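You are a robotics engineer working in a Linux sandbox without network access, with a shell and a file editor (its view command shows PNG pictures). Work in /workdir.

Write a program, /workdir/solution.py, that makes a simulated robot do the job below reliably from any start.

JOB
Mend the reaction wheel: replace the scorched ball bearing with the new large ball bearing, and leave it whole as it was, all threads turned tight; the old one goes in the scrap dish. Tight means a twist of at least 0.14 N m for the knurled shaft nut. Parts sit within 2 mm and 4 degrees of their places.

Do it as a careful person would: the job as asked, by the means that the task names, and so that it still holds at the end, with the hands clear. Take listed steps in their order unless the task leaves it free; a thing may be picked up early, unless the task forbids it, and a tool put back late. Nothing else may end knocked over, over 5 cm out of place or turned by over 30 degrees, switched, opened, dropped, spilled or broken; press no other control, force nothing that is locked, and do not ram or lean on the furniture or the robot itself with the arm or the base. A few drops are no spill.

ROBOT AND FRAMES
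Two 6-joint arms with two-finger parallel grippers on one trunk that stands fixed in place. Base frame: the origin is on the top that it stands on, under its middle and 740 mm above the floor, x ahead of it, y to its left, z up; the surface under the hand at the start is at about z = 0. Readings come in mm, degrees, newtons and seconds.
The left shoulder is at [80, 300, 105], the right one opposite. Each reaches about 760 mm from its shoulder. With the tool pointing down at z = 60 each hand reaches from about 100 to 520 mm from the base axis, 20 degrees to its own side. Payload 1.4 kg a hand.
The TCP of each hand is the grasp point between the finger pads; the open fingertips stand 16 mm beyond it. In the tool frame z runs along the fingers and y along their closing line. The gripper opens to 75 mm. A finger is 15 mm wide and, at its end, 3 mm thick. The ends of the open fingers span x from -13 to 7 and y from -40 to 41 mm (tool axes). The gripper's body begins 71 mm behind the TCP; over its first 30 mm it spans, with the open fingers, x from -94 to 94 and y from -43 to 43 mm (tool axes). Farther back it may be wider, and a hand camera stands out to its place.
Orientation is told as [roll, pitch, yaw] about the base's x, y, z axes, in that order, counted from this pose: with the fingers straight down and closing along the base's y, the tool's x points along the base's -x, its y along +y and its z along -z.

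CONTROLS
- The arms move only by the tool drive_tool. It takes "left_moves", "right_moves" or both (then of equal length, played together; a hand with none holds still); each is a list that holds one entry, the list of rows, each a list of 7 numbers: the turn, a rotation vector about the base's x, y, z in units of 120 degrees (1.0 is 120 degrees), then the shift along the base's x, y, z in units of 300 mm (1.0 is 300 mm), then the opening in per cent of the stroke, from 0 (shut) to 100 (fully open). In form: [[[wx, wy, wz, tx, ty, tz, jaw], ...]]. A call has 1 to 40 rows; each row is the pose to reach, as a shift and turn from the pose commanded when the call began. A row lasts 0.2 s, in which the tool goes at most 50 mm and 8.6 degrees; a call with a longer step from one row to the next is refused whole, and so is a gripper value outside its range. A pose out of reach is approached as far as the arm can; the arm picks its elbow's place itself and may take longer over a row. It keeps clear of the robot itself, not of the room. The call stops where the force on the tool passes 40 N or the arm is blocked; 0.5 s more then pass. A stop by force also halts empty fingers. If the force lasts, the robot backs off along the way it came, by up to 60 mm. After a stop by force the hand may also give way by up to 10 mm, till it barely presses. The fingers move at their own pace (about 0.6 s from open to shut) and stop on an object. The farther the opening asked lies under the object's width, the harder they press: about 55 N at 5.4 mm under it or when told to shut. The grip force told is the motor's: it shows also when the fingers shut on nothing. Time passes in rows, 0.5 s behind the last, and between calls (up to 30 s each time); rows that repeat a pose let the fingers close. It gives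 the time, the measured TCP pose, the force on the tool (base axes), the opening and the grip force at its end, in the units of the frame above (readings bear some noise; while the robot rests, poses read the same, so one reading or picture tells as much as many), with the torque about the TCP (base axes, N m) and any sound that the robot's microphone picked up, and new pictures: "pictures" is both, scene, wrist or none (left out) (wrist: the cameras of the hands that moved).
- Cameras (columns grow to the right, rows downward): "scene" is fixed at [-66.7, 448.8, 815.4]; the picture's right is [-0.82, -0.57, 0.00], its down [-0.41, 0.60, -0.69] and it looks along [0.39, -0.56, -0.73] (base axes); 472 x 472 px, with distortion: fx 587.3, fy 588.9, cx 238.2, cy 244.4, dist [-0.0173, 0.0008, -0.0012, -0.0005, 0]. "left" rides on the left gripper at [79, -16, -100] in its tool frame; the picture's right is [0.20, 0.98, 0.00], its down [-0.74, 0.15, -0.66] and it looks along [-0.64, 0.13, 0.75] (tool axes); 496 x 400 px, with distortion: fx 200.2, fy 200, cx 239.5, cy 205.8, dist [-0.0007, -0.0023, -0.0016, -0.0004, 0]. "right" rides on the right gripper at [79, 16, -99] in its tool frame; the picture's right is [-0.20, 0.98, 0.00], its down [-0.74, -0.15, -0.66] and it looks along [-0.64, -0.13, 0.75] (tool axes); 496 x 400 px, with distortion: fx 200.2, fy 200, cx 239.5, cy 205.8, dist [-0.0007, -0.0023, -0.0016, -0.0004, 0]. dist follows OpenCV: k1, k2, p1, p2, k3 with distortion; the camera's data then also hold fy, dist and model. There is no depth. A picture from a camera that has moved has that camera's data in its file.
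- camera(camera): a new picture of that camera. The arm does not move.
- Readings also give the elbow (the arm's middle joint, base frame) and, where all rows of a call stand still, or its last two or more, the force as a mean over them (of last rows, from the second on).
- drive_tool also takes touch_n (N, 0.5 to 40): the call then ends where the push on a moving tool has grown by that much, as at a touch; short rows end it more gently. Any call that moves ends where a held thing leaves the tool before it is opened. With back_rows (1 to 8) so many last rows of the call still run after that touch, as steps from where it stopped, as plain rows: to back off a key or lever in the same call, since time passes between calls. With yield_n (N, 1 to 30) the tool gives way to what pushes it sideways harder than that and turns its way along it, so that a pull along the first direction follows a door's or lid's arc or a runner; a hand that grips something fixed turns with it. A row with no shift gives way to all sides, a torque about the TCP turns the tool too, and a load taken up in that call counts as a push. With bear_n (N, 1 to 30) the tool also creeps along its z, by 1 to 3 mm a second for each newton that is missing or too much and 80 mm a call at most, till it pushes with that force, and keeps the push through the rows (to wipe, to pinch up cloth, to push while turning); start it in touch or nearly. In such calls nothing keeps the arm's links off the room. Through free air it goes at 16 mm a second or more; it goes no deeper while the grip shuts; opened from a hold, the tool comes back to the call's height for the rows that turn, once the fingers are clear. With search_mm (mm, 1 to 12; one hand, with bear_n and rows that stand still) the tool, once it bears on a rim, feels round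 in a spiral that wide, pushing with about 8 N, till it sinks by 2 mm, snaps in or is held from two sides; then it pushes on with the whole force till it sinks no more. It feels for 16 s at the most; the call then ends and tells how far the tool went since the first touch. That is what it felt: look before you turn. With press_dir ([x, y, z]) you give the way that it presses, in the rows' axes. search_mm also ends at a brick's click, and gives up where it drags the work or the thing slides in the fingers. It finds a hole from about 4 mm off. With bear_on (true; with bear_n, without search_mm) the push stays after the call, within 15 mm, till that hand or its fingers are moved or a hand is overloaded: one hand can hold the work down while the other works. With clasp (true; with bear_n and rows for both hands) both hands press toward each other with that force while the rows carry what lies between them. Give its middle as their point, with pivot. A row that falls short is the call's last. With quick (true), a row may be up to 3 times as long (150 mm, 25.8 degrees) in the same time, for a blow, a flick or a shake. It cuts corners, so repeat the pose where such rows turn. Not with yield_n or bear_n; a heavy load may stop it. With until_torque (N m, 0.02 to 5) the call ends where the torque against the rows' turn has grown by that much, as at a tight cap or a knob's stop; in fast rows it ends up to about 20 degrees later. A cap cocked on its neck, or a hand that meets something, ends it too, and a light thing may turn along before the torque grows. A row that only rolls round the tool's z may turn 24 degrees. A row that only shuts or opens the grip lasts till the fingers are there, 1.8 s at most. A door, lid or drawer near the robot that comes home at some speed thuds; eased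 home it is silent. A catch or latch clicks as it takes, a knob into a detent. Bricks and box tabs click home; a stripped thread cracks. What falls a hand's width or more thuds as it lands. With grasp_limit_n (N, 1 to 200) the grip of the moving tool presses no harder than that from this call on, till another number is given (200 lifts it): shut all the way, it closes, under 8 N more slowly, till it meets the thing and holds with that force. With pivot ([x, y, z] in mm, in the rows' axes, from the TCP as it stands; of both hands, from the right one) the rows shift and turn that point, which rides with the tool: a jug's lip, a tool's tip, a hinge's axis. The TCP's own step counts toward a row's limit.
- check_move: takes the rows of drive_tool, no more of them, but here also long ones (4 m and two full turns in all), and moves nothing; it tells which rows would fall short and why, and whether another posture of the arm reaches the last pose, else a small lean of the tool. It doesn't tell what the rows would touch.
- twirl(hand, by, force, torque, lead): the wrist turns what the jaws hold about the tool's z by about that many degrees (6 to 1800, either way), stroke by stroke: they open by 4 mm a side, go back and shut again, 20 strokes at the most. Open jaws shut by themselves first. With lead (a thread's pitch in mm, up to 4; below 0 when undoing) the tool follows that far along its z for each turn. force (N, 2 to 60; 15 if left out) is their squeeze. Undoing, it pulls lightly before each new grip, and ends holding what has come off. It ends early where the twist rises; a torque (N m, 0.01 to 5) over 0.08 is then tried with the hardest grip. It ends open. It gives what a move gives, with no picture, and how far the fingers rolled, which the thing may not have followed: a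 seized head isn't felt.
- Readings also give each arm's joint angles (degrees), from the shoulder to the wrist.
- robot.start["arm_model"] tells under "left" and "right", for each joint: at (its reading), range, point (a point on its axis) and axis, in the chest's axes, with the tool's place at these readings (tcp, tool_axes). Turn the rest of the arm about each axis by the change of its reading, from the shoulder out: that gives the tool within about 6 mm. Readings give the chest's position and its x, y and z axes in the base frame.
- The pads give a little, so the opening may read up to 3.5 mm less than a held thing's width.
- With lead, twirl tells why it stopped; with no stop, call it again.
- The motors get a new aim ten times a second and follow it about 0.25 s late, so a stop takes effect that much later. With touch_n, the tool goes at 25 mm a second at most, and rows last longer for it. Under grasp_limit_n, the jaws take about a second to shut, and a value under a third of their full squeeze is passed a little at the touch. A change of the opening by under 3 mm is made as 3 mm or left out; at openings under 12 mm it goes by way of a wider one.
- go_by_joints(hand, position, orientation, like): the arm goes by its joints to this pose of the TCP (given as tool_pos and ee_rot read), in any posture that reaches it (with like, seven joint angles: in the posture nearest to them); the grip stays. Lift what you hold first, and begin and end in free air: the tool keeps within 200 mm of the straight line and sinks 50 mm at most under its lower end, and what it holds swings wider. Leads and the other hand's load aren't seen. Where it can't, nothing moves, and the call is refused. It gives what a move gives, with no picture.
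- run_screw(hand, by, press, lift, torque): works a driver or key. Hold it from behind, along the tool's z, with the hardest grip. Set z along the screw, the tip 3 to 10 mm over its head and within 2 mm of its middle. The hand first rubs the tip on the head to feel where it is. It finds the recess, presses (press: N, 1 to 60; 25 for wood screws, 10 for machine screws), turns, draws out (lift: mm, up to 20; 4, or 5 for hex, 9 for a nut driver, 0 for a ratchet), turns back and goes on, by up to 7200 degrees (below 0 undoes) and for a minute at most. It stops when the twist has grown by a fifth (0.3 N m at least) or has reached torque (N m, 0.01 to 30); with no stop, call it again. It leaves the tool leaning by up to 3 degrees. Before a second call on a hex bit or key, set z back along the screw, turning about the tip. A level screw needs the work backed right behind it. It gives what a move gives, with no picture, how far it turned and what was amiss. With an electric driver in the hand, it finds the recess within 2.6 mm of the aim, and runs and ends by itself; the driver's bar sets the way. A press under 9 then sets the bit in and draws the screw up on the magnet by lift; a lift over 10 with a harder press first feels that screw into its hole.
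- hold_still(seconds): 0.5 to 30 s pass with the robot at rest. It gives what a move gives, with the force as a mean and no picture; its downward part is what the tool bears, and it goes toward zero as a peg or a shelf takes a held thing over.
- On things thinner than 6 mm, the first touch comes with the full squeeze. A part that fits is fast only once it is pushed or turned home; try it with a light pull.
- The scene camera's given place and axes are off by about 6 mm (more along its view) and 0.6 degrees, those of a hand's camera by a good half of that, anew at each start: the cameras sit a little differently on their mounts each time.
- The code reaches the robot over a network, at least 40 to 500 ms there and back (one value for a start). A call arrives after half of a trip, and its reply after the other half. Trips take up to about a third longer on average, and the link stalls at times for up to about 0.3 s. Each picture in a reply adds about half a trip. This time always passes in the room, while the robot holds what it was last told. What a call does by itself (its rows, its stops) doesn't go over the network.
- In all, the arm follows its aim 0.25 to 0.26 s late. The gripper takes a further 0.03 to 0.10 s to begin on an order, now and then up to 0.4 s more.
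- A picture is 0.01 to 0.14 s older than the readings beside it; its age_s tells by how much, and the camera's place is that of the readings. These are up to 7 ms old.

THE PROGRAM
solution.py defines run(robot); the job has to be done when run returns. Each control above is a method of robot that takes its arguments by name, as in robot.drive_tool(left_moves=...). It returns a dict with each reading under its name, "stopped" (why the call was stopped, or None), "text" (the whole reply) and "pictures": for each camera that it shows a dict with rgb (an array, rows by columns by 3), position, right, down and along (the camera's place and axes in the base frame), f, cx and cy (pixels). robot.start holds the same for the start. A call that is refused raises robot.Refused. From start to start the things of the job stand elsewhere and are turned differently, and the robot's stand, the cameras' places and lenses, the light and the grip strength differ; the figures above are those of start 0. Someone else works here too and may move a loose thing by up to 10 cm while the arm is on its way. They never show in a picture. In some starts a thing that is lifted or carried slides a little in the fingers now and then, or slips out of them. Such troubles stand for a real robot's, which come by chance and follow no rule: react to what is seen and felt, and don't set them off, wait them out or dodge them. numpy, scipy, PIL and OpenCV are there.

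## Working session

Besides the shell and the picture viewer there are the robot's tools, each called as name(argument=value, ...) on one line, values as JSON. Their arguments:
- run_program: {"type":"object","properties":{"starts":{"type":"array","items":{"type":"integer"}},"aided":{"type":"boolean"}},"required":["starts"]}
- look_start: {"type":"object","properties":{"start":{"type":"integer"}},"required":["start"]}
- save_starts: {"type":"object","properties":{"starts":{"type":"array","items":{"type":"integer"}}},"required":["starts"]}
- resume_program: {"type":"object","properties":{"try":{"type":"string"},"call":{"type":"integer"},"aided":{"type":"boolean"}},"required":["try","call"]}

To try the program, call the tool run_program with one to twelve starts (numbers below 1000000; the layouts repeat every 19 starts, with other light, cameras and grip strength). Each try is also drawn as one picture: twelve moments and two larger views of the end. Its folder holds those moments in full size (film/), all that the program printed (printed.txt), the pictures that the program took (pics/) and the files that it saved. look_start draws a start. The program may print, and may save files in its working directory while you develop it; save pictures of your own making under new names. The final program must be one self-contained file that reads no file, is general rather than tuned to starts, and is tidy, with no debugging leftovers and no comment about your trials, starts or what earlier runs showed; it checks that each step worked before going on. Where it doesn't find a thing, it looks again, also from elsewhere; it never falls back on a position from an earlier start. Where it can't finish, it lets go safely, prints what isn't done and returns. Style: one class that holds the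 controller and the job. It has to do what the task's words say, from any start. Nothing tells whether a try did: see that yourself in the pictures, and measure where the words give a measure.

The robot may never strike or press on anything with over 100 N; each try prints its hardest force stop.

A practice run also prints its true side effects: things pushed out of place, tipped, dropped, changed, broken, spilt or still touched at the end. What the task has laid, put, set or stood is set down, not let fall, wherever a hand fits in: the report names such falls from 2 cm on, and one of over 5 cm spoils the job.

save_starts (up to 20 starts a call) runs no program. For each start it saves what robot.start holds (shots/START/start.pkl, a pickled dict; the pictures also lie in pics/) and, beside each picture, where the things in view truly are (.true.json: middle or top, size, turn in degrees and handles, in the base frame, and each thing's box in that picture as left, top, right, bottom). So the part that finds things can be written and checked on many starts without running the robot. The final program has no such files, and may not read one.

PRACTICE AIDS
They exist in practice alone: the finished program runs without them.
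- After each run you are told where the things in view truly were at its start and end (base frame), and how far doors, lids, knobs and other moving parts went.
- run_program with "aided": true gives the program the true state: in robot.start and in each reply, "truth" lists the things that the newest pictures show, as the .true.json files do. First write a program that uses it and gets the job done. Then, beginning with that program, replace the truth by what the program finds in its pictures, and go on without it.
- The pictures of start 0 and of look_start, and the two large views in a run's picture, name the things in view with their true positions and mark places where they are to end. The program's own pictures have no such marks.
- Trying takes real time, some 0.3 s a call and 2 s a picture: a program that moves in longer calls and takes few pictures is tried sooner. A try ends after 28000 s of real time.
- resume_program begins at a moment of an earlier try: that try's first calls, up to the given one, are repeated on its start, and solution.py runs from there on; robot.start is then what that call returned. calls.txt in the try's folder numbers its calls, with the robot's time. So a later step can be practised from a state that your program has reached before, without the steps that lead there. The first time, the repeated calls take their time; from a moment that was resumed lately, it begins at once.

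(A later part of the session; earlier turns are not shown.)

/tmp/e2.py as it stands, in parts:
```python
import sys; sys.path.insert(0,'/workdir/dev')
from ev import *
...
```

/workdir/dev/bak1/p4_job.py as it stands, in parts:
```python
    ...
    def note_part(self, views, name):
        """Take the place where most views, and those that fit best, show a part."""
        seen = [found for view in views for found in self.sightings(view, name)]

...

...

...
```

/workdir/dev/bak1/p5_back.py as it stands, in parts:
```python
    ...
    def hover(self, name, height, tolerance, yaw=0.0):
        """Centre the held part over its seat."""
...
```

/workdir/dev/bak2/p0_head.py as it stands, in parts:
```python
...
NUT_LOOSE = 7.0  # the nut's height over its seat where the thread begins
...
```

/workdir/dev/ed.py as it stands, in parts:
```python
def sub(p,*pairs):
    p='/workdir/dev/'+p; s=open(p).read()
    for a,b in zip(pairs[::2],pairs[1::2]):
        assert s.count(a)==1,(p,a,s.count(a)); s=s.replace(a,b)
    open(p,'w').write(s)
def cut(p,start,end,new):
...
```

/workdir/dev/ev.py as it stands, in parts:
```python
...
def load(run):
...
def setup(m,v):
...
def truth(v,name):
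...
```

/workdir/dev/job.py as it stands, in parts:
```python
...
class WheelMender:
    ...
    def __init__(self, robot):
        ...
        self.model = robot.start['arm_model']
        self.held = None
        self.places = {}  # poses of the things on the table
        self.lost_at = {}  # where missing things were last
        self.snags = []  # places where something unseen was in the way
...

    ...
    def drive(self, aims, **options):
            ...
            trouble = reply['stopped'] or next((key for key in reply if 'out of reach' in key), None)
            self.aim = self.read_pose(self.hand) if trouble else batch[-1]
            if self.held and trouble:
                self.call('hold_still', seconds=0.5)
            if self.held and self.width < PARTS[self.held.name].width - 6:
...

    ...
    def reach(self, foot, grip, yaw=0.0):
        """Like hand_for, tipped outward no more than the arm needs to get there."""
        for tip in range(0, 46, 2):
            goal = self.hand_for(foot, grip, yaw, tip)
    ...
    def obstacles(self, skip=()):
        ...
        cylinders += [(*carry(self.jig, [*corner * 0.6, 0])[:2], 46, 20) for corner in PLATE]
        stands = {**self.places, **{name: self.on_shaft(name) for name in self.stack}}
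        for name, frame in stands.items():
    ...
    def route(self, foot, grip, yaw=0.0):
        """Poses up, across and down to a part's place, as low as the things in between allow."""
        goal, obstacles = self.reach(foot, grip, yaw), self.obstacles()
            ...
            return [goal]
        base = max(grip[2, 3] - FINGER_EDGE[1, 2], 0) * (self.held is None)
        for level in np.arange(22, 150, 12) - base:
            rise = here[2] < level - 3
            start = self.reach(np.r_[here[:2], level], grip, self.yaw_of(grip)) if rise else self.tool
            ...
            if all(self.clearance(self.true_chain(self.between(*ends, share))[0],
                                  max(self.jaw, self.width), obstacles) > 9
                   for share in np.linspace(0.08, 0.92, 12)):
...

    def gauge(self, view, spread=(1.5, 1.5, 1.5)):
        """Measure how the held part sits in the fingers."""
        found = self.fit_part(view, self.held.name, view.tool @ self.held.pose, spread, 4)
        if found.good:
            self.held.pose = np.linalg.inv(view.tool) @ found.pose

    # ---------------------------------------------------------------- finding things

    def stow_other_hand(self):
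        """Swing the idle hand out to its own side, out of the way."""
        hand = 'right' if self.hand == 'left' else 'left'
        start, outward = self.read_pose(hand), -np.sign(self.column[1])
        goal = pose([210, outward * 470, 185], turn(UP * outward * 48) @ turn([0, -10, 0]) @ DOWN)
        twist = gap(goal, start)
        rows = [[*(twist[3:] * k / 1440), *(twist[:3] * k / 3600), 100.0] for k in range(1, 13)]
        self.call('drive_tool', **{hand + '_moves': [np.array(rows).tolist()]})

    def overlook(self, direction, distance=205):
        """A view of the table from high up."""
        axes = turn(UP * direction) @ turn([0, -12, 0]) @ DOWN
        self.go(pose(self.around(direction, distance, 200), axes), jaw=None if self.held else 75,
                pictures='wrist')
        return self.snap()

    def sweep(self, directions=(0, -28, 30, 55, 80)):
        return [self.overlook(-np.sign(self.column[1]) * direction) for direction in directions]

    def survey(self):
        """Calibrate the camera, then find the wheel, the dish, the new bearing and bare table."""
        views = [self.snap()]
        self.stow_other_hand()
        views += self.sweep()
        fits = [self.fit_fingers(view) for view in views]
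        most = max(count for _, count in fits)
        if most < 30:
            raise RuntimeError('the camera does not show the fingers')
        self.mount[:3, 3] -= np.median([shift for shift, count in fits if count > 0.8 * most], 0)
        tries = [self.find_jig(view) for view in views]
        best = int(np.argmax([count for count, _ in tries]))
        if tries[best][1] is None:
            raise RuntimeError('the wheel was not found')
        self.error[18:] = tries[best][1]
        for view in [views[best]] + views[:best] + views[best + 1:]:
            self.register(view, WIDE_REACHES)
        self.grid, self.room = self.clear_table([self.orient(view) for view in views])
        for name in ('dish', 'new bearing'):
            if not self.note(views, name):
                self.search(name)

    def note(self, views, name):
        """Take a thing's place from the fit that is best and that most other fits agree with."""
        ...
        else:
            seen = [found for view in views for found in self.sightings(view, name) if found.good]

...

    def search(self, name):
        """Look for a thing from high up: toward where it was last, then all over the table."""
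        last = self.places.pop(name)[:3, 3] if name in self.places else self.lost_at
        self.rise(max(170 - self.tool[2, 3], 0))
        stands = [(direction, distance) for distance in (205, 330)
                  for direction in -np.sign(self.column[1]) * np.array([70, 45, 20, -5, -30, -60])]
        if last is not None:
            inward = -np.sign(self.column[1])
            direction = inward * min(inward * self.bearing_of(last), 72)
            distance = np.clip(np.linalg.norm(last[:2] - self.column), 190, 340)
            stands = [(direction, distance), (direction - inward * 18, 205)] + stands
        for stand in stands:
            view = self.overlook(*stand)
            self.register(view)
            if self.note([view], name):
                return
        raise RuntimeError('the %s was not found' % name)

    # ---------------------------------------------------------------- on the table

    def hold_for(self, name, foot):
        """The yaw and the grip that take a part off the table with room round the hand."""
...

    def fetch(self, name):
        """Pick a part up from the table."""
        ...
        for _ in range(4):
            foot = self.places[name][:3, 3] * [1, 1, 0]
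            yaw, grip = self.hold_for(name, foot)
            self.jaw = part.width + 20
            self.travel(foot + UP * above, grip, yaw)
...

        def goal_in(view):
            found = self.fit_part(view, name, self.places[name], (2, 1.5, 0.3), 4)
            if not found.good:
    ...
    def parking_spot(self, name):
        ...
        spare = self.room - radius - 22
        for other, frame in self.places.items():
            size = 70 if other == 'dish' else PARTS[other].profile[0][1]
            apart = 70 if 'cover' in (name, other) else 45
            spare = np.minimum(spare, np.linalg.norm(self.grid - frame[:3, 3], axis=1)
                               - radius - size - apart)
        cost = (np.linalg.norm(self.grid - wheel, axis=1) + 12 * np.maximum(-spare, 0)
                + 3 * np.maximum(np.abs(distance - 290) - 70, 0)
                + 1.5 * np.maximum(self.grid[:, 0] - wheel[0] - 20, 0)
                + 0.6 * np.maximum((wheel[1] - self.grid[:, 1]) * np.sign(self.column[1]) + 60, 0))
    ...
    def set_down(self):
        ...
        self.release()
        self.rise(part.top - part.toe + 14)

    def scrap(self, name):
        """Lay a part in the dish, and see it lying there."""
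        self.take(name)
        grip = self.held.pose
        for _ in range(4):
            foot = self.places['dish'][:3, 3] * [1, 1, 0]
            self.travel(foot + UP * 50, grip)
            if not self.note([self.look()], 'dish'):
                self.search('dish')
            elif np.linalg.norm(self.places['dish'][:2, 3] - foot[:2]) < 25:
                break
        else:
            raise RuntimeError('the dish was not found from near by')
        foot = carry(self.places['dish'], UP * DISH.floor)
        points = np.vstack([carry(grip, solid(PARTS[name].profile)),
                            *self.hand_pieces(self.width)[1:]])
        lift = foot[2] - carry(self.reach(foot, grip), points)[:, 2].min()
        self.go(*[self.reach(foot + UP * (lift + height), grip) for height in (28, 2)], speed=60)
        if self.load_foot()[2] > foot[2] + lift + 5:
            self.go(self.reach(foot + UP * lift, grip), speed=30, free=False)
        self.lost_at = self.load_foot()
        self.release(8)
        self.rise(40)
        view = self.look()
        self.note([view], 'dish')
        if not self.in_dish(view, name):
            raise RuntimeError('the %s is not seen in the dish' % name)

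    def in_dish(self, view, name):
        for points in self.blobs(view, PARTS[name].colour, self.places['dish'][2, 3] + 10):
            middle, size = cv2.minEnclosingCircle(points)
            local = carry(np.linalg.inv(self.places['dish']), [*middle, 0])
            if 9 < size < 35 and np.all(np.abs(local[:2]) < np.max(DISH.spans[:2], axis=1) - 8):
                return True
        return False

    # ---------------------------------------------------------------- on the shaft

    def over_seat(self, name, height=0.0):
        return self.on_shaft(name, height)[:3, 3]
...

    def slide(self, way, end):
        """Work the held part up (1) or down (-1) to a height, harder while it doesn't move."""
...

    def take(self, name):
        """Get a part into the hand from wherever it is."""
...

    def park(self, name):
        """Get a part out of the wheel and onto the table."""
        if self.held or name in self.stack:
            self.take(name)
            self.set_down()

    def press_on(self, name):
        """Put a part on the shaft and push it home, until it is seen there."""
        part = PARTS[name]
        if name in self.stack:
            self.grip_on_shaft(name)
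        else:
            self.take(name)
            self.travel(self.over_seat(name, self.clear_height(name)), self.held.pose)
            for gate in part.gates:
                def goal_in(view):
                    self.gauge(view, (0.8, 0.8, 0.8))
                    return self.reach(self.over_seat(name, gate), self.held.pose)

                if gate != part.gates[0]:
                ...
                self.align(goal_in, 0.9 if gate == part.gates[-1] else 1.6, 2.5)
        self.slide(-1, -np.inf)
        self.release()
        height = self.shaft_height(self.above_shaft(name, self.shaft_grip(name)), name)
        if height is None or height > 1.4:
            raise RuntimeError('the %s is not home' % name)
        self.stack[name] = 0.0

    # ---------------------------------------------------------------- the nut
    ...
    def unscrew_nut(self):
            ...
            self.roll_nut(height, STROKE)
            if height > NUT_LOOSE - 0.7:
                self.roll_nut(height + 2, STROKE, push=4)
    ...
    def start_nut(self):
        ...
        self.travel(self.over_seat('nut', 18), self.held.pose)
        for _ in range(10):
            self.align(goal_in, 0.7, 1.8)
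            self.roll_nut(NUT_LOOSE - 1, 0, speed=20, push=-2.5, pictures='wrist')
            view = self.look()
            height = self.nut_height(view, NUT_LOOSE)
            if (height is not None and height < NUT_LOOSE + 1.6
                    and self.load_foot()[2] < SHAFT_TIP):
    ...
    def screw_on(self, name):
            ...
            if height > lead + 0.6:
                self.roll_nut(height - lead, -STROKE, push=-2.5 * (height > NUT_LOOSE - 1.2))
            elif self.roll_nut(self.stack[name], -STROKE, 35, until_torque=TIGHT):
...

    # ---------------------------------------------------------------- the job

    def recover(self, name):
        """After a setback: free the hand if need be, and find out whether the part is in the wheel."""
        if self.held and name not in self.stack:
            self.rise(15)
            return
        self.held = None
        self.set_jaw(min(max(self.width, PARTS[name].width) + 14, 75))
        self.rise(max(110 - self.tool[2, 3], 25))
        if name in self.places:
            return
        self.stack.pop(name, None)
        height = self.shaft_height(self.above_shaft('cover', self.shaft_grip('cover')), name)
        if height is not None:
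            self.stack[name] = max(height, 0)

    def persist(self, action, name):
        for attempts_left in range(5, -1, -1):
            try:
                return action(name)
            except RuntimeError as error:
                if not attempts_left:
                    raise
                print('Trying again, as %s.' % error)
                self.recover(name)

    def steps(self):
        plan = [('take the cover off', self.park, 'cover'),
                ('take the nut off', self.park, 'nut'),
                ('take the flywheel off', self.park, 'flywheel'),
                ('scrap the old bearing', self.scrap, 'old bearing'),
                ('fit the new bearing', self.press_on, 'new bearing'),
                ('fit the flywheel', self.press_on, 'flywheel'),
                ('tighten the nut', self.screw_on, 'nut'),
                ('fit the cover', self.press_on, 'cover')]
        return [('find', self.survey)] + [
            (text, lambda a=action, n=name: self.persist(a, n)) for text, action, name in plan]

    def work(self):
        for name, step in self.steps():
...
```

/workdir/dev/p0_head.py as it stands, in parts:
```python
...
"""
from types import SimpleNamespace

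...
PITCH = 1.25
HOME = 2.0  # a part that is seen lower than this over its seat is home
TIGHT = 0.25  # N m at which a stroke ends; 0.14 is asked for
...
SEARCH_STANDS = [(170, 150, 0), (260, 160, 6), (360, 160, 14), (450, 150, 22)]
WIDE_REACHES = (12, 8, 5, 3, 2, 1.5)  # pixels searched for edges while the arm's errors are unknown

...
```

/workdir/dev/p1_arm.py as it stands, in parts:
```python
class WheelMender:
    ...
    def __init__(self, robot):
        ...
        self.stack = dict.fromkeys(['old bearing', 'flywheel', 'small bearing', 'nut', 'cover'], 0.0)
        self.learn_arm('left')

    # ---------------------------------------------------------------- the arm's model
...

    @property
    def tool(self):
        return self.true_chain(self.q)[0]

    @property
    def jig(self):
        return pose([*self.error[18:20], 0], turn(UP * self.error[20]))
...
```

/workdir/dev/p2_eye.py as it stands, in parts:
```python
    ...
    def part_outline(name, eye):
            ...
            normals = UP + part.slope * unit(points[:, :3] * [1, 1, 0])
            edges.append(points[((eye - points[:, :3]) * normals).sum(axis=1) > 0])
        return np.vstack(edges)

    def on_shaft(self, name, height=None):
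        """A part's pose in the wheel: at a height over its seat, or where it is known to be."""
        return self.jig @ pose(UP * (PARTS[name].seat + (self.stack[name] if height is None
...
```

```bash
cd /workdir; cat > /tmp/edit3.py <<'E'
import sys; sys.path.insert(0,'/workdir/dev')
from ed import *
sub('p2_eye.py','''            edges.append(points[((eye - points[:, :3]) * normals).sum(axis=1) > 0])
''','''            edges.append(points[((eye - points[:, :3]) * normals).sum(axis=1) > 0])
        if name == 'cover':
            foot = ring(*part.profile[0], -1)
            edges.append(foot[((eye - foot[:, :3]) * unit(foot[:, :3])).sum(axis=1) > 35])
''')
sub('p3_hand.py','for tip in range(0, 46, 2):','for tip in range(0, 66, 2):',
'''        stands = {**self.places,''','''        cylinders += [(*snag[:2], 50, 95) for snag in self.snags]
        stands = {**self.places,''',
'''        """Poses up, across and down to a part's place, as low as the things in between allow."""''',
'''        """Poses up, across and down to a part's place. A load is kept as low as is safe."""''',
'''        base = max(grip[2, 3] - FINGER_EDGE[1, 2], 0) * (self.held is None)
        for level in np.arange(22, 150, 12) - base:
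''','''        lowest = 46 if self.held else 96 - max(grip[2, 3] - FINGER_EDGE[1, 2], 0)
        for level in lowest + np.arange(0, 73, 12):
''','max(self.jaw, self.width), obstacles) > 9','max(self.jaw, self.width), obstacles) > 9')
cut('p3_hand.py','    def gauge(',None,'''    def gauge(self, view, spread=(1.5, 1.5, 1.5)):
        """Measure how the held part sits, also if it has slid or swung between the pads."""
        name, frame = self.held.name, view.tool @ self.held.pose
        plane, steps = view.image @ PARTS[name].channel, np.arange(-10, 10.1)
        shifts = box([steps, [0], steps + 3]) @ view.tool[:3, :3].T
        swings = [pose(PAD_MIDDLE, turn([0, angle, 0])) @ pose(-PAD_MIDDLE)
                  for angle in range(-24, 25, 6)]
        slid = max((self.scan(view, view.tool @ swing @ self.held.pose,
                              lambda eye: self.part_outline(name, eye), plane, view.blind, shifts)
                    for swing in swings), key=lambda pair: pair[1])[0]
        found = self.fit_part(view, name, frame, spread, 4)
        other = self.fit_part(view, name, slid, (2, 2, 4))
        if other.count > 1.3 * found.count + 3:
            found = other
        if found.good:
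            self.held.pose = np.linalg.inv(view.tool) @ found.pose
''')
cut('p4_job.py','    def stow_other_hand(','    def note(','''    def stow_other_hand(self):
        """Swing the idle hand out to its own side, out of the way."""
        hand = 'right' if self.hand == 'left' else 'left'
        start = self.read_pose(hand)
        goal = pose([210, self.inward * 470, 185],
                    turn(UP * self.inward * 48) @ turn([0, -10, 0]) @ DOWN)
        twist = gap(goal, start)
        count = int(max(np.linalg.norm(twist[:3]) / 25, np.linalg.norm(twist[3:]) / 5)) + 1
        rows = [[*(twist[3:] / 120 * share), *(twist[:3] / 300 * share), 100.0]
                for share in np.arange(1, count + 1) / count]
        self.call('drive_tool', **{hand + '_moves': [np.array(rows).tolist()]})

    def stand(self, direction, distance, height, lean):
        """A pose to look from; the direction counts toward the robot's middle."""
        direction = direction * self.inward
        return pose(self.around(direction, distance, height),
                    turn(UP * direction) @ turn([0, -lean, 0]) @ DOWN)

    def overlook(self, stand):
        self.go(stand, jaw=75, pictures='wrist')
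        return self.snap()

    def find_wheel(self):
        """Sweep the table, calibrate the camera and fit the jig; give the views if it is there."""
        views = [self.snap()]
        self.stow_other_hand()
        views += [self.overlook(self.stand(direction, *HIGH_STAND))
                  for direction in (-28, 0, 30, 55, 80)]
        fits = [self.fit_fingers(view) for view in views]
        most = max(count for _, count in fits)
        if most < 30:
            raise RuntimeError('the camera does not show the fingers')
        self.mount[:3, 3] -= np.median([shift for shift, count in fits if count > 0.8 * most], 0)
        tries = [self.find_jig(view) for view in views]
        for direction in (68, 42, 15):
            if any(place is not None for _, place in tries):
                break
            views.append(self.overlook(self.stand(direction, *SEARCH_STANDS[1])))
            tries.append(self.find_jig(views[-1]))
        best = int(np.argmax([count for count, _ in tries]))
        if tries[best][1] is None:
            return []
        self.error[18:] = tries[best][1]
        for view in [views[best]] + views[:best] + views[best + 1:]:
            self.register(view, WIDE_REACHES)
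        return [self.orient(view) for view in views]

    def survey(self):
        """Find the wheel and choose the hand for it; then the dish, the bearing and bare table."""
        views = self.find_wheel()
        if not views or self.jig[1, 3] < -40:
            self.learn_arm('right')
            views = self.find_wheel()
        if not views:
            raise RuntimeError('the wheel was not found')
        self.grid, self.room = self.clear_table(views)
        for name in ('dish', 'new bearing'):
            if not self.note(views, name):
                self.search(name)

''')
sub('p4_job.py','for found in self.sightings(view, name) if found.good]','for found in self.sightings(view, name)]')
cut('p4_job.py','    def search(','    # ---------------------------------------------------------------- on the table','''    def search(self, name):
        """Look for a thing from above: first round where it was last, then all over the table."""
        if name in self.places:
            self.lost_at[name] = self.places.pop(name)[:3, 3]
        last = self.lost_at.get(name, self.tool[:3, 3])
        stands = [self.stand(direction, *row)
                  for row in SEARCH_STANDS for direction in range(-46, 91, 17)]
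        obstacles = self.obstacles()
        stands = [stand for stand in stands if stand[0, 3] < self.jig[0, 3] + LEAFLET_GAP
                  and self.joints_for(stand) is not None
                  and self.clearance(stand, 75, obstacles) > 15]
        stands.sort(key=lambda stand: np.linalg.norm(carry(stand, [-15, 0, 100])[:2] - last[:2]))
        self.rise(max(140 - self.tool[2, 3], 0))
        for stand in stands:
            view = self.overlook(stand)
            self.register(view)
            if self.note([view], name):
                return
        raise RuntimeError('the %s was not found' % name)

''')
sub('p0_head.py','WIDE_REACHES =','LEAFLET_GAP = 150.0  # the leaflet stands behind the wheel; looking ends this far beyond the shaft\nWIDE_REACHES =')
sub('p4_job.py','''        for other, frame in self.places.items():
            size = 70 if other == 'dish' else PARTS[other].profile[0][1]
            apart = 70 if 'cover' in (name, other) else 45
            spare = np.minimum(spare, np.linalg.norm(self.grid - frame[:3, 3], axis=1)
                               - radius - size - apart)
''','''        for other, frame in self.places.items():
            size = 70 if other == 'dish' else PARTS[other].profile[0][1]
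            apart = 70 if 'cover' in (name, other) else 55
            spare = np.minimum(spare, np.linalg.norm(self.grid - frame[:3, 3], axis=1)
                               - radius - size - apart)
        for snag in self.snags:
            spare = np.minimum(spare, np.linalg.norm((self.grid - snag)[:, :2], axis=1) - 130)
''')
cut('p4_job.py','    def scrap(',None,'''    def scrap(self, name):
        """Lay a part in the dish, and see it lying there."""
        if not self.held and name not in self.stack and self.lies_in_dish(name):
            return
        self.take(name)
        for _ in range(4):
            foot = self.places['dish'][:3, 3] * [1, 1, 0]
            self.travel(foot + UP * 52, self.held.pose)
            view = self.look()
            self.gauge(view)
            if not self.note([view], 'dish'):
                self.search('dish')
            elif np.linalg.norm(self.places['dish'][:2, 3] - foot[:2]) < 25:
                break
        else:
            raise RuntimeError('the dish was not found from near by')
        foot, grip = carry(self.places['dish'], UP * DISH.floor), self.held.pose
        points = np.vstack([carry(grip, solid(PARTS[name].profile)),
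                            *self.hand_pieces(self.width)[1:]])
        lift = foot[2] - carry(self.reach(foot, grip), points)[:, 2].min()
        self.go(*[self.reach(foot + UP * (lift + height), grip) for height in (28, 2)], speed=60)
        if self.load_foot()[2] > foot[2] + lift + 5:
            self.go(self.reach(foot + UP * lift, grip), speed=30, free=False)
        self.places[name] = pose([*self.load_foot()[:2], foot[2]])
        self.release(8)
        self.rise(50)
        view = self.look()
        if not (self.note([view], name) and self.in_dish(view, name)):
            raise RuntimeError('the %s is not seen in the dish' % name)

    def lies_in_dish(self, name):
        return self.in_dish(self.hover(name)[0], name)

    def in_dish(self, view, name):
        """Whether a part that has just been seen has the dish's colour all round it."""
        top = carry(self.places[name], UP * PARTS[name].top)
        return any(cv2.pointPolygonTest(cv2.convexHull(points), top[:2].tolist(), True) > 12
                   for points in self.blobs(view, DISH.colour, top[2]))
''')
cut('p4_job.py','    def fetch(','        def goal_in(view):\n            found = self.fit_part(view, name, self.places[name], (2, 1.5','''    def hover(self, name):
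        """Bring the open fingers over a part on the table; give the view, the yaw and the grip."""
        part = PARTS[name]
        if name not in self.places:
            self.search(name)
        for _ in range(4):
            foot = self.places[name][:3, 3] * [1, 1, 0]
            yaw, grip = self.hold_for(name, foot)
            self.jaw = part.width + 20
            self.travel(foot + UP * (part.top - part.toe + 24), grip, yaw)
            view = self.look()
            if not self.note([view], name):
                self.search(name)
            elif np.linalg.norm(self.places[name][:2, 3] - foot[:2]) < 12:
                return view, yaw, grip
        raise RuntimeError('the %s was not found from near by' % name)

    def fetch(self, name):
        """Pick a part up from the table."""
        _, yaw, grip = self.hover(name)

''')
sub('p4_job.py','''        foot = self.places[name][:3, 3]
        self.go(*[self.hand_for(foot + UP * height, grip, yaw) for height in (above - 8, 0.5)],
''','''        foot, above = self.places[name][:3, 3], PARTS[name].top - PARTS[name].toe + 10
        self.go(*[self.hand_for(foot + UP * height, grip, yaw) for height in (above, 0.5)],
''','''        self.go(stand, jaw=75, pictures='wrist')''','''        self.go(stand, jaw=None if self.held else 75, pictures='wrist')''',
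"self.rise(part.top - part.toe + 14)","self.rise(part.top - part.toe + 16)")
cut('p5_back.py','    def slide(','    def take(','''    def slide(self, way):
        """Work the held part up (1) off its fit or down (-1) to its seat, harder while it stays."""
        name, height = self.held.name, self.load_height()
        part, force, step = PARTS[name], 0.0, 14.0
        while way < 0 or height < part.snug:
            target = max(height + way * step, -1)
            self.go(self.hand_for(self.over_seat(name, target), self.held.pose), speed=45,
                    push=way * force - part.weight * (way < 0 < force), free=False)
            before, height = height, self.load_height()
            if height < part.snug:
                self.stack[name] = max(height, 0)
            felt = abs(self.now[self.hand + '_contact_force'][2])
            if way * (height - before) > 4.5:
                step = 12
            elif force > 40 or (force > 25 and felt > 29 + 2 * way):
                break
            elif force and name not in self.stack:
                raise RuntimeError('the %s does not go on the shaft' % name)
            else:
                force, step = force + 7, 4
        else:
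            return True
        self.go(self.hand_for(self.over_seat(name, height), self.held.pose), free=False)
        return False

    def pull_off(self, name):
        self.grip_on_shaft(name)
        if not self.slide(1):
            raise RuntimeError('the %s does not come off' % name)
        order = list(self.stack)
        self.stack = {other: self.stack[other] for other in order[:order.index(name)]}
        self.go(self.reach(self.over_seat(name, self.clear_height(name)), self.held.pose), speed=70,
                free=False)

''')
cut('p5_back.py','    def park(','    def press_on(','''    def park(self, name):
        """Get a part out of the wheel and onto the table."""
        if not self.held and name not in self.stack:
            if name not in self.places:
                self.search(name)
            if not self.on_jig(self.places[name][:3, 3], PARTS[name].profile[0][1]):
                return
        self.take(name)
        self.set_down()

    def check_shaft(self, view, name):
        """Note whether a view shows a part on the shaft, and tell whether it is home."""
        height = self.shaft_height(view, name)
        self.stack.pop(name, None)
        if height is not None:
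            self.stack[name] = max(height, 0)
        return height is not None and height < HOME

''')
sub('p5_back.py','''        self.slide(-1, -np.inf)
        self.release()
        height = self.shaft_height(self.above_shaft(name, self.shaft_grip(name)), name)
        if height is None or height > 1.4:
            raise RuntimeError('the %s is not home' % name)
        self.stack[name] = 0.0
''','''        self.slide(-1)
        self.release()
        if not self.check_shaft(self.above_shaft(name, self.shaft_grip(name)), name):
            raise RuntimeError('the %s is not home' % name)
        self.stack[name] = 0.0

    def see_to(self, name):
        """Fit a part that should have come back with another one, unless it is seen at home."""
        if self.held or not self.check_shaft(self.above_shaft(name, self.shaft_grip(name)), name):
            self.press_on(name)
''',
"if height > NUT_LOOSE - 0.7:","if height > PARTS['nut'].snug - 0.7:",
"self.roll_nut(NUT_LOOSE - 1, 0,","self.roll_nut(nut.snug - 1, 0,",
"self.nut_height(view, NUT_LOOSE)","self.nut_height(view, nut.snug)",
"height < NUT_LOOSE + 1.6","height < nut.snug + 1.6",
"(height > NUT_LOOSE - 1.2))","(height > PARTS[name].snug - 1.2))",
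"        for _ in range(10):\n            self.align(goal_in, 0.7","        for _ in range(7):\n            self.align(goal_in, 0.7")
open('/workdir/dev/p9_main.py','w').write('''
    # ---------------------------------------------------------------- the job

    def recover(self, name):
        """After a setback: empty the hand, and find out whether the part is in the wheel."""
        if self.held and name not in self.stack:
            if self.now['blocked'] and not self.on_jig(self.load_foot(), 0):
                self.snags.append(self.load_foot())
            self.rise(max(self.clear_height(name) - self.load_height(), 0))
            self.set_down()
            return
        self.held = None
        self.set_jaw(min(max(self.width, PARTS[name].width) + 14, 75))
        self.rise(max(140 - self.tool[2, 3], 0))
        if name not in self.places:
            self.travel(self.over_seat('cover', 50), self.shaft_grip('cover'))
            self.check_shaft(self.look(), name)

    def persist(self, action, name):
        for attempt in range(ATTEMPTS):
            try:
                if attempt:
                    self.recover(name)
                return action(name)
            except RuntimeError as error:
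                if attempt == ATTEMPTS - 1:
                    raise
                print('Trying again, as %s.' % error)

    def withdraw(self):
        """Put down or let go of what is held, and lift the hand clear."""
        if self.held and self.held.name not in self.stack:
            self.rise(max(self.clear_height(self.held.name) - self.load_height(), 0))
            self.set_down()
        self.held = None
        self.set_jaw(75)
        self.rise(max(165 - self.tool[2, 3], 0))

    def steps(self):
        plan = [('take the cover off', self.park, 'cover'),
                ('take the nut off', self.park, 'nut'),
                ('take the flywheel off', self.park, 'flywheel'),
                ('scrap the old bearing', self.scrap, 'old bearing'),
                ('fit the new bearing', self.press_on, 'new bearing'),
                ('fit the flywheel', self.press_on, 'flywheel'),
                ('fit the small bearing', self.see_to, 'small bearing'),
                ('tighten the nut', self.screw_on, 'nut'),
                ('fit the cover', self.press_on, 'cover')]
        return [('find the things', self.survey)] + [
            (text, partial(self.persist, action, name)) for text, action, name in plan]

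    def work(self):
        steps = self.steps()
        try:
            while steps:
                steps[0][1]()
                del steps[0]
            print('The wheel is mended.')
        except RuntimeError as error:
            print('Stopped, as %s. Not done: %s.' % (error, ', '.join(text for text, _ in steps)))
        try:
            self.withdraw()
        except RuntimeError as error:
            print('The hand is not clear, as %s.' % error)


def run(robot):
    WheelMender(robot).work()
''')
sub('p0_head.py','from types import','from functools import partial\nfrom types import','HOME = 2.0','ATTEMPTS = 7  # tries at each step\nHOME = 2.0')
sub('p9_main.py',"self.now['blocked']","self.blocked")
sub('p1_arm.py','''            self.aim = self.read_pose(self.hand) if trouble else batch[-1]
''','''            self.aim = self.read_pose(self.hand) if trouble else batch[-1]
            self.blocked = bool(reply['stopped'])
''','''        self.held = None
        self.places = {}  #''','''        self.held = None
        self.blocked = False
        self.places = {}  #''')
E
python3 /tmp/edit3.py; python3 dev/build.py; python3 -m pyflakes dev/job.py 2>&1 | head; grep -n "lost_at\|NUT_LOOSE" dev/p*.py; python3 /tmp/e2.py 016_start12 | grep cover
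```

```text
python3.13: No module named pyflakes
dev/p1_arm.py:11:        self.lost_at = {}  # where missing things were last
dev/p1_arm.py:134:                self.lost_at[name], self.held = self.load_foot(), None
dev/p4_job.py:82:            self.lost_at[name] = self.places.pop(name)[:3, 3]
dev/p4_job.py:83:        last = self.lost_at.get(name, self.tool[:3, 3])
('cover', 'miss') 6 [(316, '12', 69), (318, '12', 59), (318, '12', 60), (318, '12', 61), (319, '12', 62), (322, '12', 56)]
('cover', 'true') 31 [(198, 62, 0.87), (200, 64, 0.84), (222, 26, 0.68), (226, 70, 0.68), (230, 30, 0.67), (251, 33, 0.52), (257, 33, 0.51), (258, 36, 0.49), (261, 34, 0.47), (262, 32, 0.46), (263, 36, 0.49), (266, 35, 0.5), (302, 26, 0.43), (304, 26, 0.43), (311, 31, 0.49), (313, 28, 0.46)]
```

```bash
cd /workdir; cat > /tmp/edit4.py <<'E'
import sys; sys.path.insert(0,'/workdir/dev')
from ed import *
sub('p5_back.py','''            felt = abs(self.now[self.hand + '_contact_force'][2])
''','','elif force > 40 or (force > 25 and felt > 29 + 2 * way):','elif force > 30:','force, step = force + 7, 4','force, step = force + 6.7, 4',
'''        order = list(self.stack)
        self.stack = {other: self.stack[other] for other in order[:order.index(name)]}
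''','''        del self.stack[name]
        if name == 'flywheel':
            self.stack.pop('small bearing', None)
''')
cut('p4_job.py','    def stow_other_hand(','    def stand(','')
sub('p4_job.py','''    def find_wheel(self):
        """Sweep the table, calibrate the camera and fit the jig; give the views if it is there."""
        views = [self.snap()]
        self.stow_other_hand()
        views += [self''','''    def find_wheel(self, hand):
        """Sweep the table with one hand's camera; give the views if they show the wheel."""
        self.learn_arm('right' if hand == 'left' else 'left')
        self.go(self.stand(-48, 227, 185, 10))
        self.learn_arm(hand)
        views = [self''','''                  for direction in (-28, 0, 30, 55, 80)]''','''                 for direction in (-28, 0, 30, 55, 80)]''',
'''        views = self.find_wheel()
        if not views or self.jig[1, 3] < -40:
            self.learn_arm('right')
            views = self.find_wheel()
''','''        views = self.find_wheel('left')
        if not views or self.jig[1, 3] < -40:
            views = self.find_wheel('right')
''')
cut('p4_job.py','''        self.release(8)
        self.rise(50)''',None,'''        self.release(8)
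        if not self.lies_in_dish(name):
            raise RuntimeError('the %s is not seen in the dish' % name)

    def lies_in_dish(self, name):
        """Look whether a part has the dish's colour all round it."""
        if name not in self.places:
            self.search(name)
        self.travel(self.places[name][:3, 3] * [1, 1, 0] + UP * 56, self.grip_of(name))
        return self.in_dish(self.look(), name)

    def in_dish(self, view, name):
        hulls = [cv2.convexHull(points) for points in self.blobs(view, DISH.colour, DISH.floor)]
        circles = map(cv2.minEnclosingCircle, self.blobs(view, PARTS[name].colour, DISH.floor))
        return any(11 < size < 40 and cv2.pointPolygonTest(hull, middle, True) > size / 2 + 4
                   for middle, size in circles for hull in hulls)
''')
sub('p1_arm.py','''        self.learn_arm('left')
''','''        self.aims = {hand: self.read_pose(hand) for hand in ('left', 'right')}
        self.learn_arm('left')
''','''        self.aim = self.read_pose(self.hand)
        self.jaw''','''        self.jaw''','''            self.aim = self.read_pose(self.hand) if trouble else batch[-1]
''','''            self.aims[self.hand] = self.read_pose(self.hand) if trouble else batch[-1]
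''','''    @property
    def tool(self):''','''    @property
    def aim(self):
        return self.aims[self.hand]

    @property
    def tool(self):''')
E
python3 /tmp/edit4.py; cat > /tmp/e4.py <<'E'
import sys; sys.path.insert(0,'/workdir/dev')
from ev import *
import collections
R=collections.defaultdict(list)
for run in sys.argv[1:]:
    m,vs=load(run)
    for k,v in enumerate(vs):
        setup(m,v)
        t=truth(v,'old bearing'); d=truth(v,'dish'); dist=int(np.linalg.norm(d-v.eye))
        if dist<330: R['dish',bool(t is not None and t[2]<6),bool(m.in_dish(v,'old bearing'))].append((dist,run[-2:],k))
        if np.linalg.norm(v.tool[:2,3]-v.jig[:2,3])<10 and not v.held:
            top=None
            for name in ['old bearing','new bearing','flywheel','small bearing','nut','cover']:
                t=truth(v,name); on=t is not None and np.linalg.norm(t[:2]-v.jig[:2,3])<3
                if name=='old bearing' and t is None: on=True
                h=m.shaft_height(v,name)
                R[name,bool(on),h is not None].append((int(v.tool[2,3]),h and round(float(h),1),run[-2:],k))
for k in sorted(R,key=str):
    r=sorted(set(R[k]),key=str); print(k,len(r),r[::max(1,len(r)//9)])
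E
python3 /tmp/e4.py 016_start2 016_start12 016_start0
```

```text
('cover', False, False) 100 [(100, None, 't2', 53), (131, None, 't2', 47), (58, None, '12', 24), (84, None, '12', 70), (85, None, '12', 67), (87, None, '12', 16), (88, None, '12', 15), (89, None, 't0', 23), (90, None, 't0', 26), (99, None, 't2', 60)]
('cover', True, True) 31 [(104, 0.9, 't0', 11), (105, 0.8, 't0', 9), (105, 1.4, 't2', 8), (106, 1.1, 't2', 97), (107, 1.5, 't2', 105), (112, 1.2, 't2', 96), (129, 1.7, 't2', 92), (131, 0.4, '12', 87), (131, 1.5, 't2', 6), (132, 1.3, 't2', 95), (135, 1.0, 't2', 100)]
('dish', False, False) 3 [(167, 't2', 32), (177, '12', 30), (282, '12', 22)]
('dish', True, False) 43 [(262, 't2', 36), (275, '12', 49), (287, '12', 72), (288, '12', 73), (289, '12', 65), (289, '12', 70), (290, '12', 58), (290, 't2', 68), (291, '12', 55), (291, '12', 61), (292, 't2', 69)]
('dish', True, True) 6 [(161, 't2', 33), (175, '12', 31), (305, '12', 33), (306, '12', 34), (310, '12', 32), (314, '12', 35)]
('flywheel', False, False) 28 [(100, None, 't2', 53), (103, None, 't2', 29), (104, None, 't0', 11), (105, None, 't0', 10), (105, None, 't2', 9), (131, None, 't2', 47), (133, None, '12', 6), (43, None, '12', 28), (43, None, 't2', 50), (99, None, '12', 27)]
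('flywheel', True, False) 19 [(105, None, 't2', 106), (107, None, 't2', 105), (109, None, 't2', 101), (112, None, 't2', 96), (128, None, 't2', 93), (130, None, 't2', 102), (131, None, '12', 87), (131, None, 't2', 98), (132, None, 't2', 95), (135, None, 't2', 104)]
('flywheel', True, True) 84 [(102, 0.2, '12', 47), (82, 0.2, 't0', 14), (84, 0.1, '12', 72), (85, 0.0, 't0', 19), (86, 0.2, '12', 69), (87, 0.4, 't0', 20), (88, 0.2, 't0', 22), (89, 0.3, 't2', 74), (90, 0.3, '12', 55), (99, 0.3, '12', 23)]
('new bearing', False, False) 65 [(103, None, 't2', 29), (105, None, 't0', 13), (131, None, 't2', 6), (55, None, 't2', 27), (83, None, 't0', 15), (85, None, '12', 13), (87, None, '12', 17), (88, None, '12', 19), (90, None, 't0', 25), (99, None, '12', 27)]
('new bearing', True, False) 56 [(102, None, '12', 47), (110, None, 't2', 107), (130, None, 't2', 99), (135, None, 't2', 100), (84, None, '12', 72), (85, None, 't2', 77), (87, None, '12', 68), (89, None, '12', 58), (89, None, 't2', 74), (94, None, '12', 56)]
('new bearing', True, True) 10 [(100, 1.1, 't2', 53), (102, 0.2, '12', 41), (102, 1.1, 't2', 46), (103, 0.9, 't2', 48), (103, 1.1, 't2', 45), (131, 1.0, 't2', 47), (43, 0.4, 't2', 49), (43, 0.6, 't2', 50), (43, 0.7, 't2', 51), (45, 1.0, 't2', 52)]
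('nut', False, False) 36 [(100, None, 't2', 53), (103, None, 't2', 29), (104, None, 't0', 8), (105, None, 't2', 8), (131, None, 't2', 47), (41, None, '12', 29), (43, None, 't2', 49), (55, None, 't2', 27), (99, None, '12', 23)]
('nut', True, False) 19 [(105, None, 't2', 106), (107, None, 't2', 105), (109, None, 't2', 101), (112, None, 't2', 96), (128, None, 't2', 93), (130, None, 't2', 102), (131, None, '12', 87), (131, None, 't2', 98), (132, None, 't2', 95), (135, None, 't2', 104)]
('nut', True, True) 76 [(104, 0.1, 't2', 11), (83, 0.4, '12', 71), (84, 0.7, 't0', 16), (85, 1.5, 't0', 18), (86, 2.7, 't2', 17), (87, 3.5, 't2', 76), (88, 4.2, 't2', 75), (89, 5.2, 't0', 23), (90, 5.7, 't2', 21), (91, 7.2, 't2', 23)]
('old bearing', False, False) 66 [(100, None, 't2', 53), (106, None, 't2', 97), (128, None, 't2', 93), (131, None, 't2', 98), (43, None, 't2', 51), (84, None, '12', 73), (85, None, 't2', 79), (88, None, '12', 63), (89, None, 't2', 71), (93, None, 't2', 69)]
('old bearing', True, False) 59 [(104, None, '12', 9), (105, None, 't0', 13), (129, None, 't0', 12), (58, None, '12', 24), (83, None, 't2', 12), (85, None, '12', 13), (87, None, '12', 16), (87, None, 't2', 19), (89, None, 't2', 20), (90, None, 't2', 22)]
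('old bearing', True, True) 6 [(103, 2.9, 't2', 29), (41, 2.2, '12', 29), (42, 2.6, 't2', 31), (43, 2.2, '12', 28), (43, 2.3, 't2', 30), (99, 2.6, '12', 27)]
('small bearing', False, False) 28 [(100, None, 't2', 53), (103, None, 't2', 29), (104, None, 't0', 11), (105, None, 't0', 10), (105, None, 't2', 9), (131, None, 't2', 47), (133, None, '12', 6), (43, None, '12', 28), (43, None, 't2', 50), (99, None, '12', 27)]
('small bearing', True, False) 95 [(104, None, '12', 9), (128, None, 't2', 103), (132, None, 't2', 95), (83, None, 't2', 82), (84, None, 't2', 81), (86, None, '12', 14), (87, None, 't2', 16), (88, None, 't2', 72), (89, None, 't2', 74), (91, None, '12', 21)]
('small bearing', True, True) 8 [(102, -0.6, '12', 47), (55, 0.1, 't2', 27), (56, -0.2, '12', 25), (58, -0.1, '12', 24), (58, 0.1, 't2', 26), (99, -0.0, 't2', 25), (99, -0.1, '12', 23), (99, 0.1, 't2', 60)]
```

```bash
cd /workdir; cat > /tmp/e5.py <<'E'
import sys; sys.path.insert(0,'/workdir/dev')
from ev import *
import collections
D={r:load(r) for r in ['016_start2','016_start12','016_start0']}
def test(name,rings):
    PARTS[name].rings=rings
    for run,(m,vs) in D.items():
        out=[]
        for k,v in enumerate(vs):
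            setup(m,v)
            if np.linalg.norm(v.tool[:2,3]-v.jig[:2,3])<10 and not v.held:
                f=m.fit_part(v,name,m.on_shaft(name,0),(1.5,1.5,1.5),3)
                if f.good: out.append([*(f.pose[:3,3]-m.over_seat(name))@turn(UP*m.bearing_of(v.jig[:3,3])),*np.degrees(f.pose[:3,2]@turn(UP*m.bearing_of(v.jig[:3,3])))[:2],f.count,f.share])
        if out: print(name,rings,run,len(out),np.mean(out,0),np.std(out,0))
for r in ([(68.3,30,1),(34.2,56.45,-1)],[(68.3,30,1),(34.2,56.7,-1)],[(68.3,30.3,1),(34.2,56.7,-1)],[(69,30,1),(35,56.45,-1)]): test('cover',r)
for r in ([(10.3,8.4,-1),(10.3,12.7,1)],[(10.3,8.8,-1),(10.3,12.9,1)],[(10.3,9.2,-1),(10.3,12.9,1)]): test('old bearing',r)
test('new bearing',PARTS['new bearing'].rings)
m,vs=D['016_start2']; ims=[]
PARTS['old bearing'].rings=[(10.3,8.4,-1),(10.3,12.7,1)]
for k,name in [(30,'old bearing'),(49,'new bearing'),(41,'new bearing')]:
    v=vs[k]; setup(m,v); T=m.on_shaft(name,0) if not v.held else v.tool@v.held.pose
    ims.append(draw(m,v,[(T,name)],8,(T[:3,3]+[0,0,10],240)))
sheet(ims,3)
E
python3 /tmp/e5.py
```

```text
cover [(68.3, 30, 1), (34.2, 56.45, -1)] 016_start2 22 [ 0.29  0.24  1.19 -1.1  -0.5  63.55  0.73] [0.07 0.08 0.27 0.2  0.08 3.04 0.05]
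cover [(68.3, 30, 1), (34.2, 56.45, -1)] 016_start12 3 [ 0.5   0.17  1.03 -0.68 -0.19 58.67  0.67] [0.19 0.1  0.42 0.08 0.12 2.05 0.05]
cover [(68.3, 30, 1), (34.2, 56.45, -1)] 016_start0 6 [ 0.25  0.12  0.74 -0.66 -0.13 57.17  0.73] [0.11 0.1  0.15 0.23 0.09 3.44 0.05]
cover [(68.3, 30, 1), (34.2, 56.7, -1)] 016_start2 22 [ 0.56  0.29  0.34 -0.95 -0.52 64.05  0.73] [0.12 0.08 0.26 0.27 0.1  3.35 0.05]
cover [(68.3, 30, 1), (34.2, 56.7, -1)] 016_start12 3 [ 1.05  0.3   0.66 -0.98 -0.27 58.67  0.67] [0.16 0.07 0.27 0.03 0.09 4.03 0.02]
cover [(68.3, 30, 1), (34.2, 56.7, -1)] 016_start0 6 [ 0.75  0.21  0.28 -0.88 -0.15 58.83  0.75] [0.13 0.08 0.18 0.22 0.06 4.74 0.04]
cover [(68.3, 30.3, 1), (34.2, 56.7, -1)] 016_start2 22 [ 0.37  0.27  0.35 -0.62 -0.43 60.59  0.68] [0.07 0.11 0.33 0.19 0.12 2.84 0.06]
cover [(68.3, 30.3, 1), (34.2, 56.7, -1)] 016_start12 3 [ 0.55  0.2   0.08 -0.19 -0.11 56.33  0.65] [0.29 0.14 0.61 0.21 0.15 3.3  0.05]
cover [(68.3, 30.3, 1), (34.2, 56.7, -1)] 016_start0 6 [ 0.37  0.16 -0.05 -0.26 -0.07 54.67  0.7 ] [0.11 0.1  0.22 0.23 0.12 2.62 0.04]
cover [(69, 30, 1), (35, 56.45, -1)] 016_start2 22 [ 0.36  0.26  0.58 -1.19 -0.51 62.86  0.73] [0.07 0.06 0.26 0.17 0.08 3.33 0.05]
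cover [(69, 30, 1), (35, 56.45, -1)] 016_start12 3 [ 0.48  0.17  0.28 -0.65 -0.19 59.    0.68] [0.19 0.12 0.41 0.07 0.13 2.45 0.04]
cover [(69, 30, 1), (35, 56.45, -1)] 016_start0 6 [ 0.24  0.12 -0.01 -0.63 -0.12 57.17  0.73] [0.12 0.1  0.15 0.22 0.09 3.8  0.05]
old bearing [(10.3, 8.4, -1), (10.3, 12.7, 1)] 016_start2 3 [-2.14 -0.39  4.24 -1.39 -0.06 45.33  0.76] [0.14 0.03 0.44 0.01 0.11 1.89 0.03]
old bearing [(10.3, 8.4, -1), (10.3, 12.7, 1)] 016_start12 3 [-2.27 -0.54  4.13 -1.04 -0.04 46.33  0.77] [0.17 0.02 0.37 0.04 0.09 0.47 0.01]
old bearing [(10.3, 8.8, -1), (10.3, 12.9, 1)] 016_start2 3 [-0.77 -0.16  2.14 -1.15  0.05 46.    0.77] [0.14 0.07 0.45 0.18 0.16 2.16 0.04]
old bearing [(10.3, 8.8, -1), (10.3, 12.9, 1)] 016_start12 3 [-0.83 -0.2   2.05 -0.99 -0.08 45.33  0.76] [0.08 0.04 0.29 0.08 0.11 0.94 0.02]
old bearing [(10.3, 9.2, -1), (10.3, 12.9, 1)] 016_start2 3 [-0.65 -0.1   1.64 -0.65  0.05 33.    0.54] [ 0.16  0.04  0.28  0.26  0.14 12.73  0.21]
old bearing [(10.3, 9.2, -1), (10.3, 12.9, 1)] 016_start12 3 [-0.76 -0.21  1.83 -0.85 -0.06 30.67  0.5 ] [0.33 0.02 0.36 0.09 0.18 6.65 0.11]
new bearing [(10.3, 8.9, 1), (10.3, 12.87, -1)] 016_start2 9 [-0.26  0.06  1.05 -0.26  0.03 44.    0.73] [0.12 0.05 0.27 0.43 0.17 3.16 0.05]
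new bearing [(10.3, 8.9, 1), (10.3, 12.87, -1)] 016_start12 1 [-0.62  0.03  0.91 -0.21  0.15 45.    0.75] [0. 0. 0. 0. 0. 0. 0.]
```

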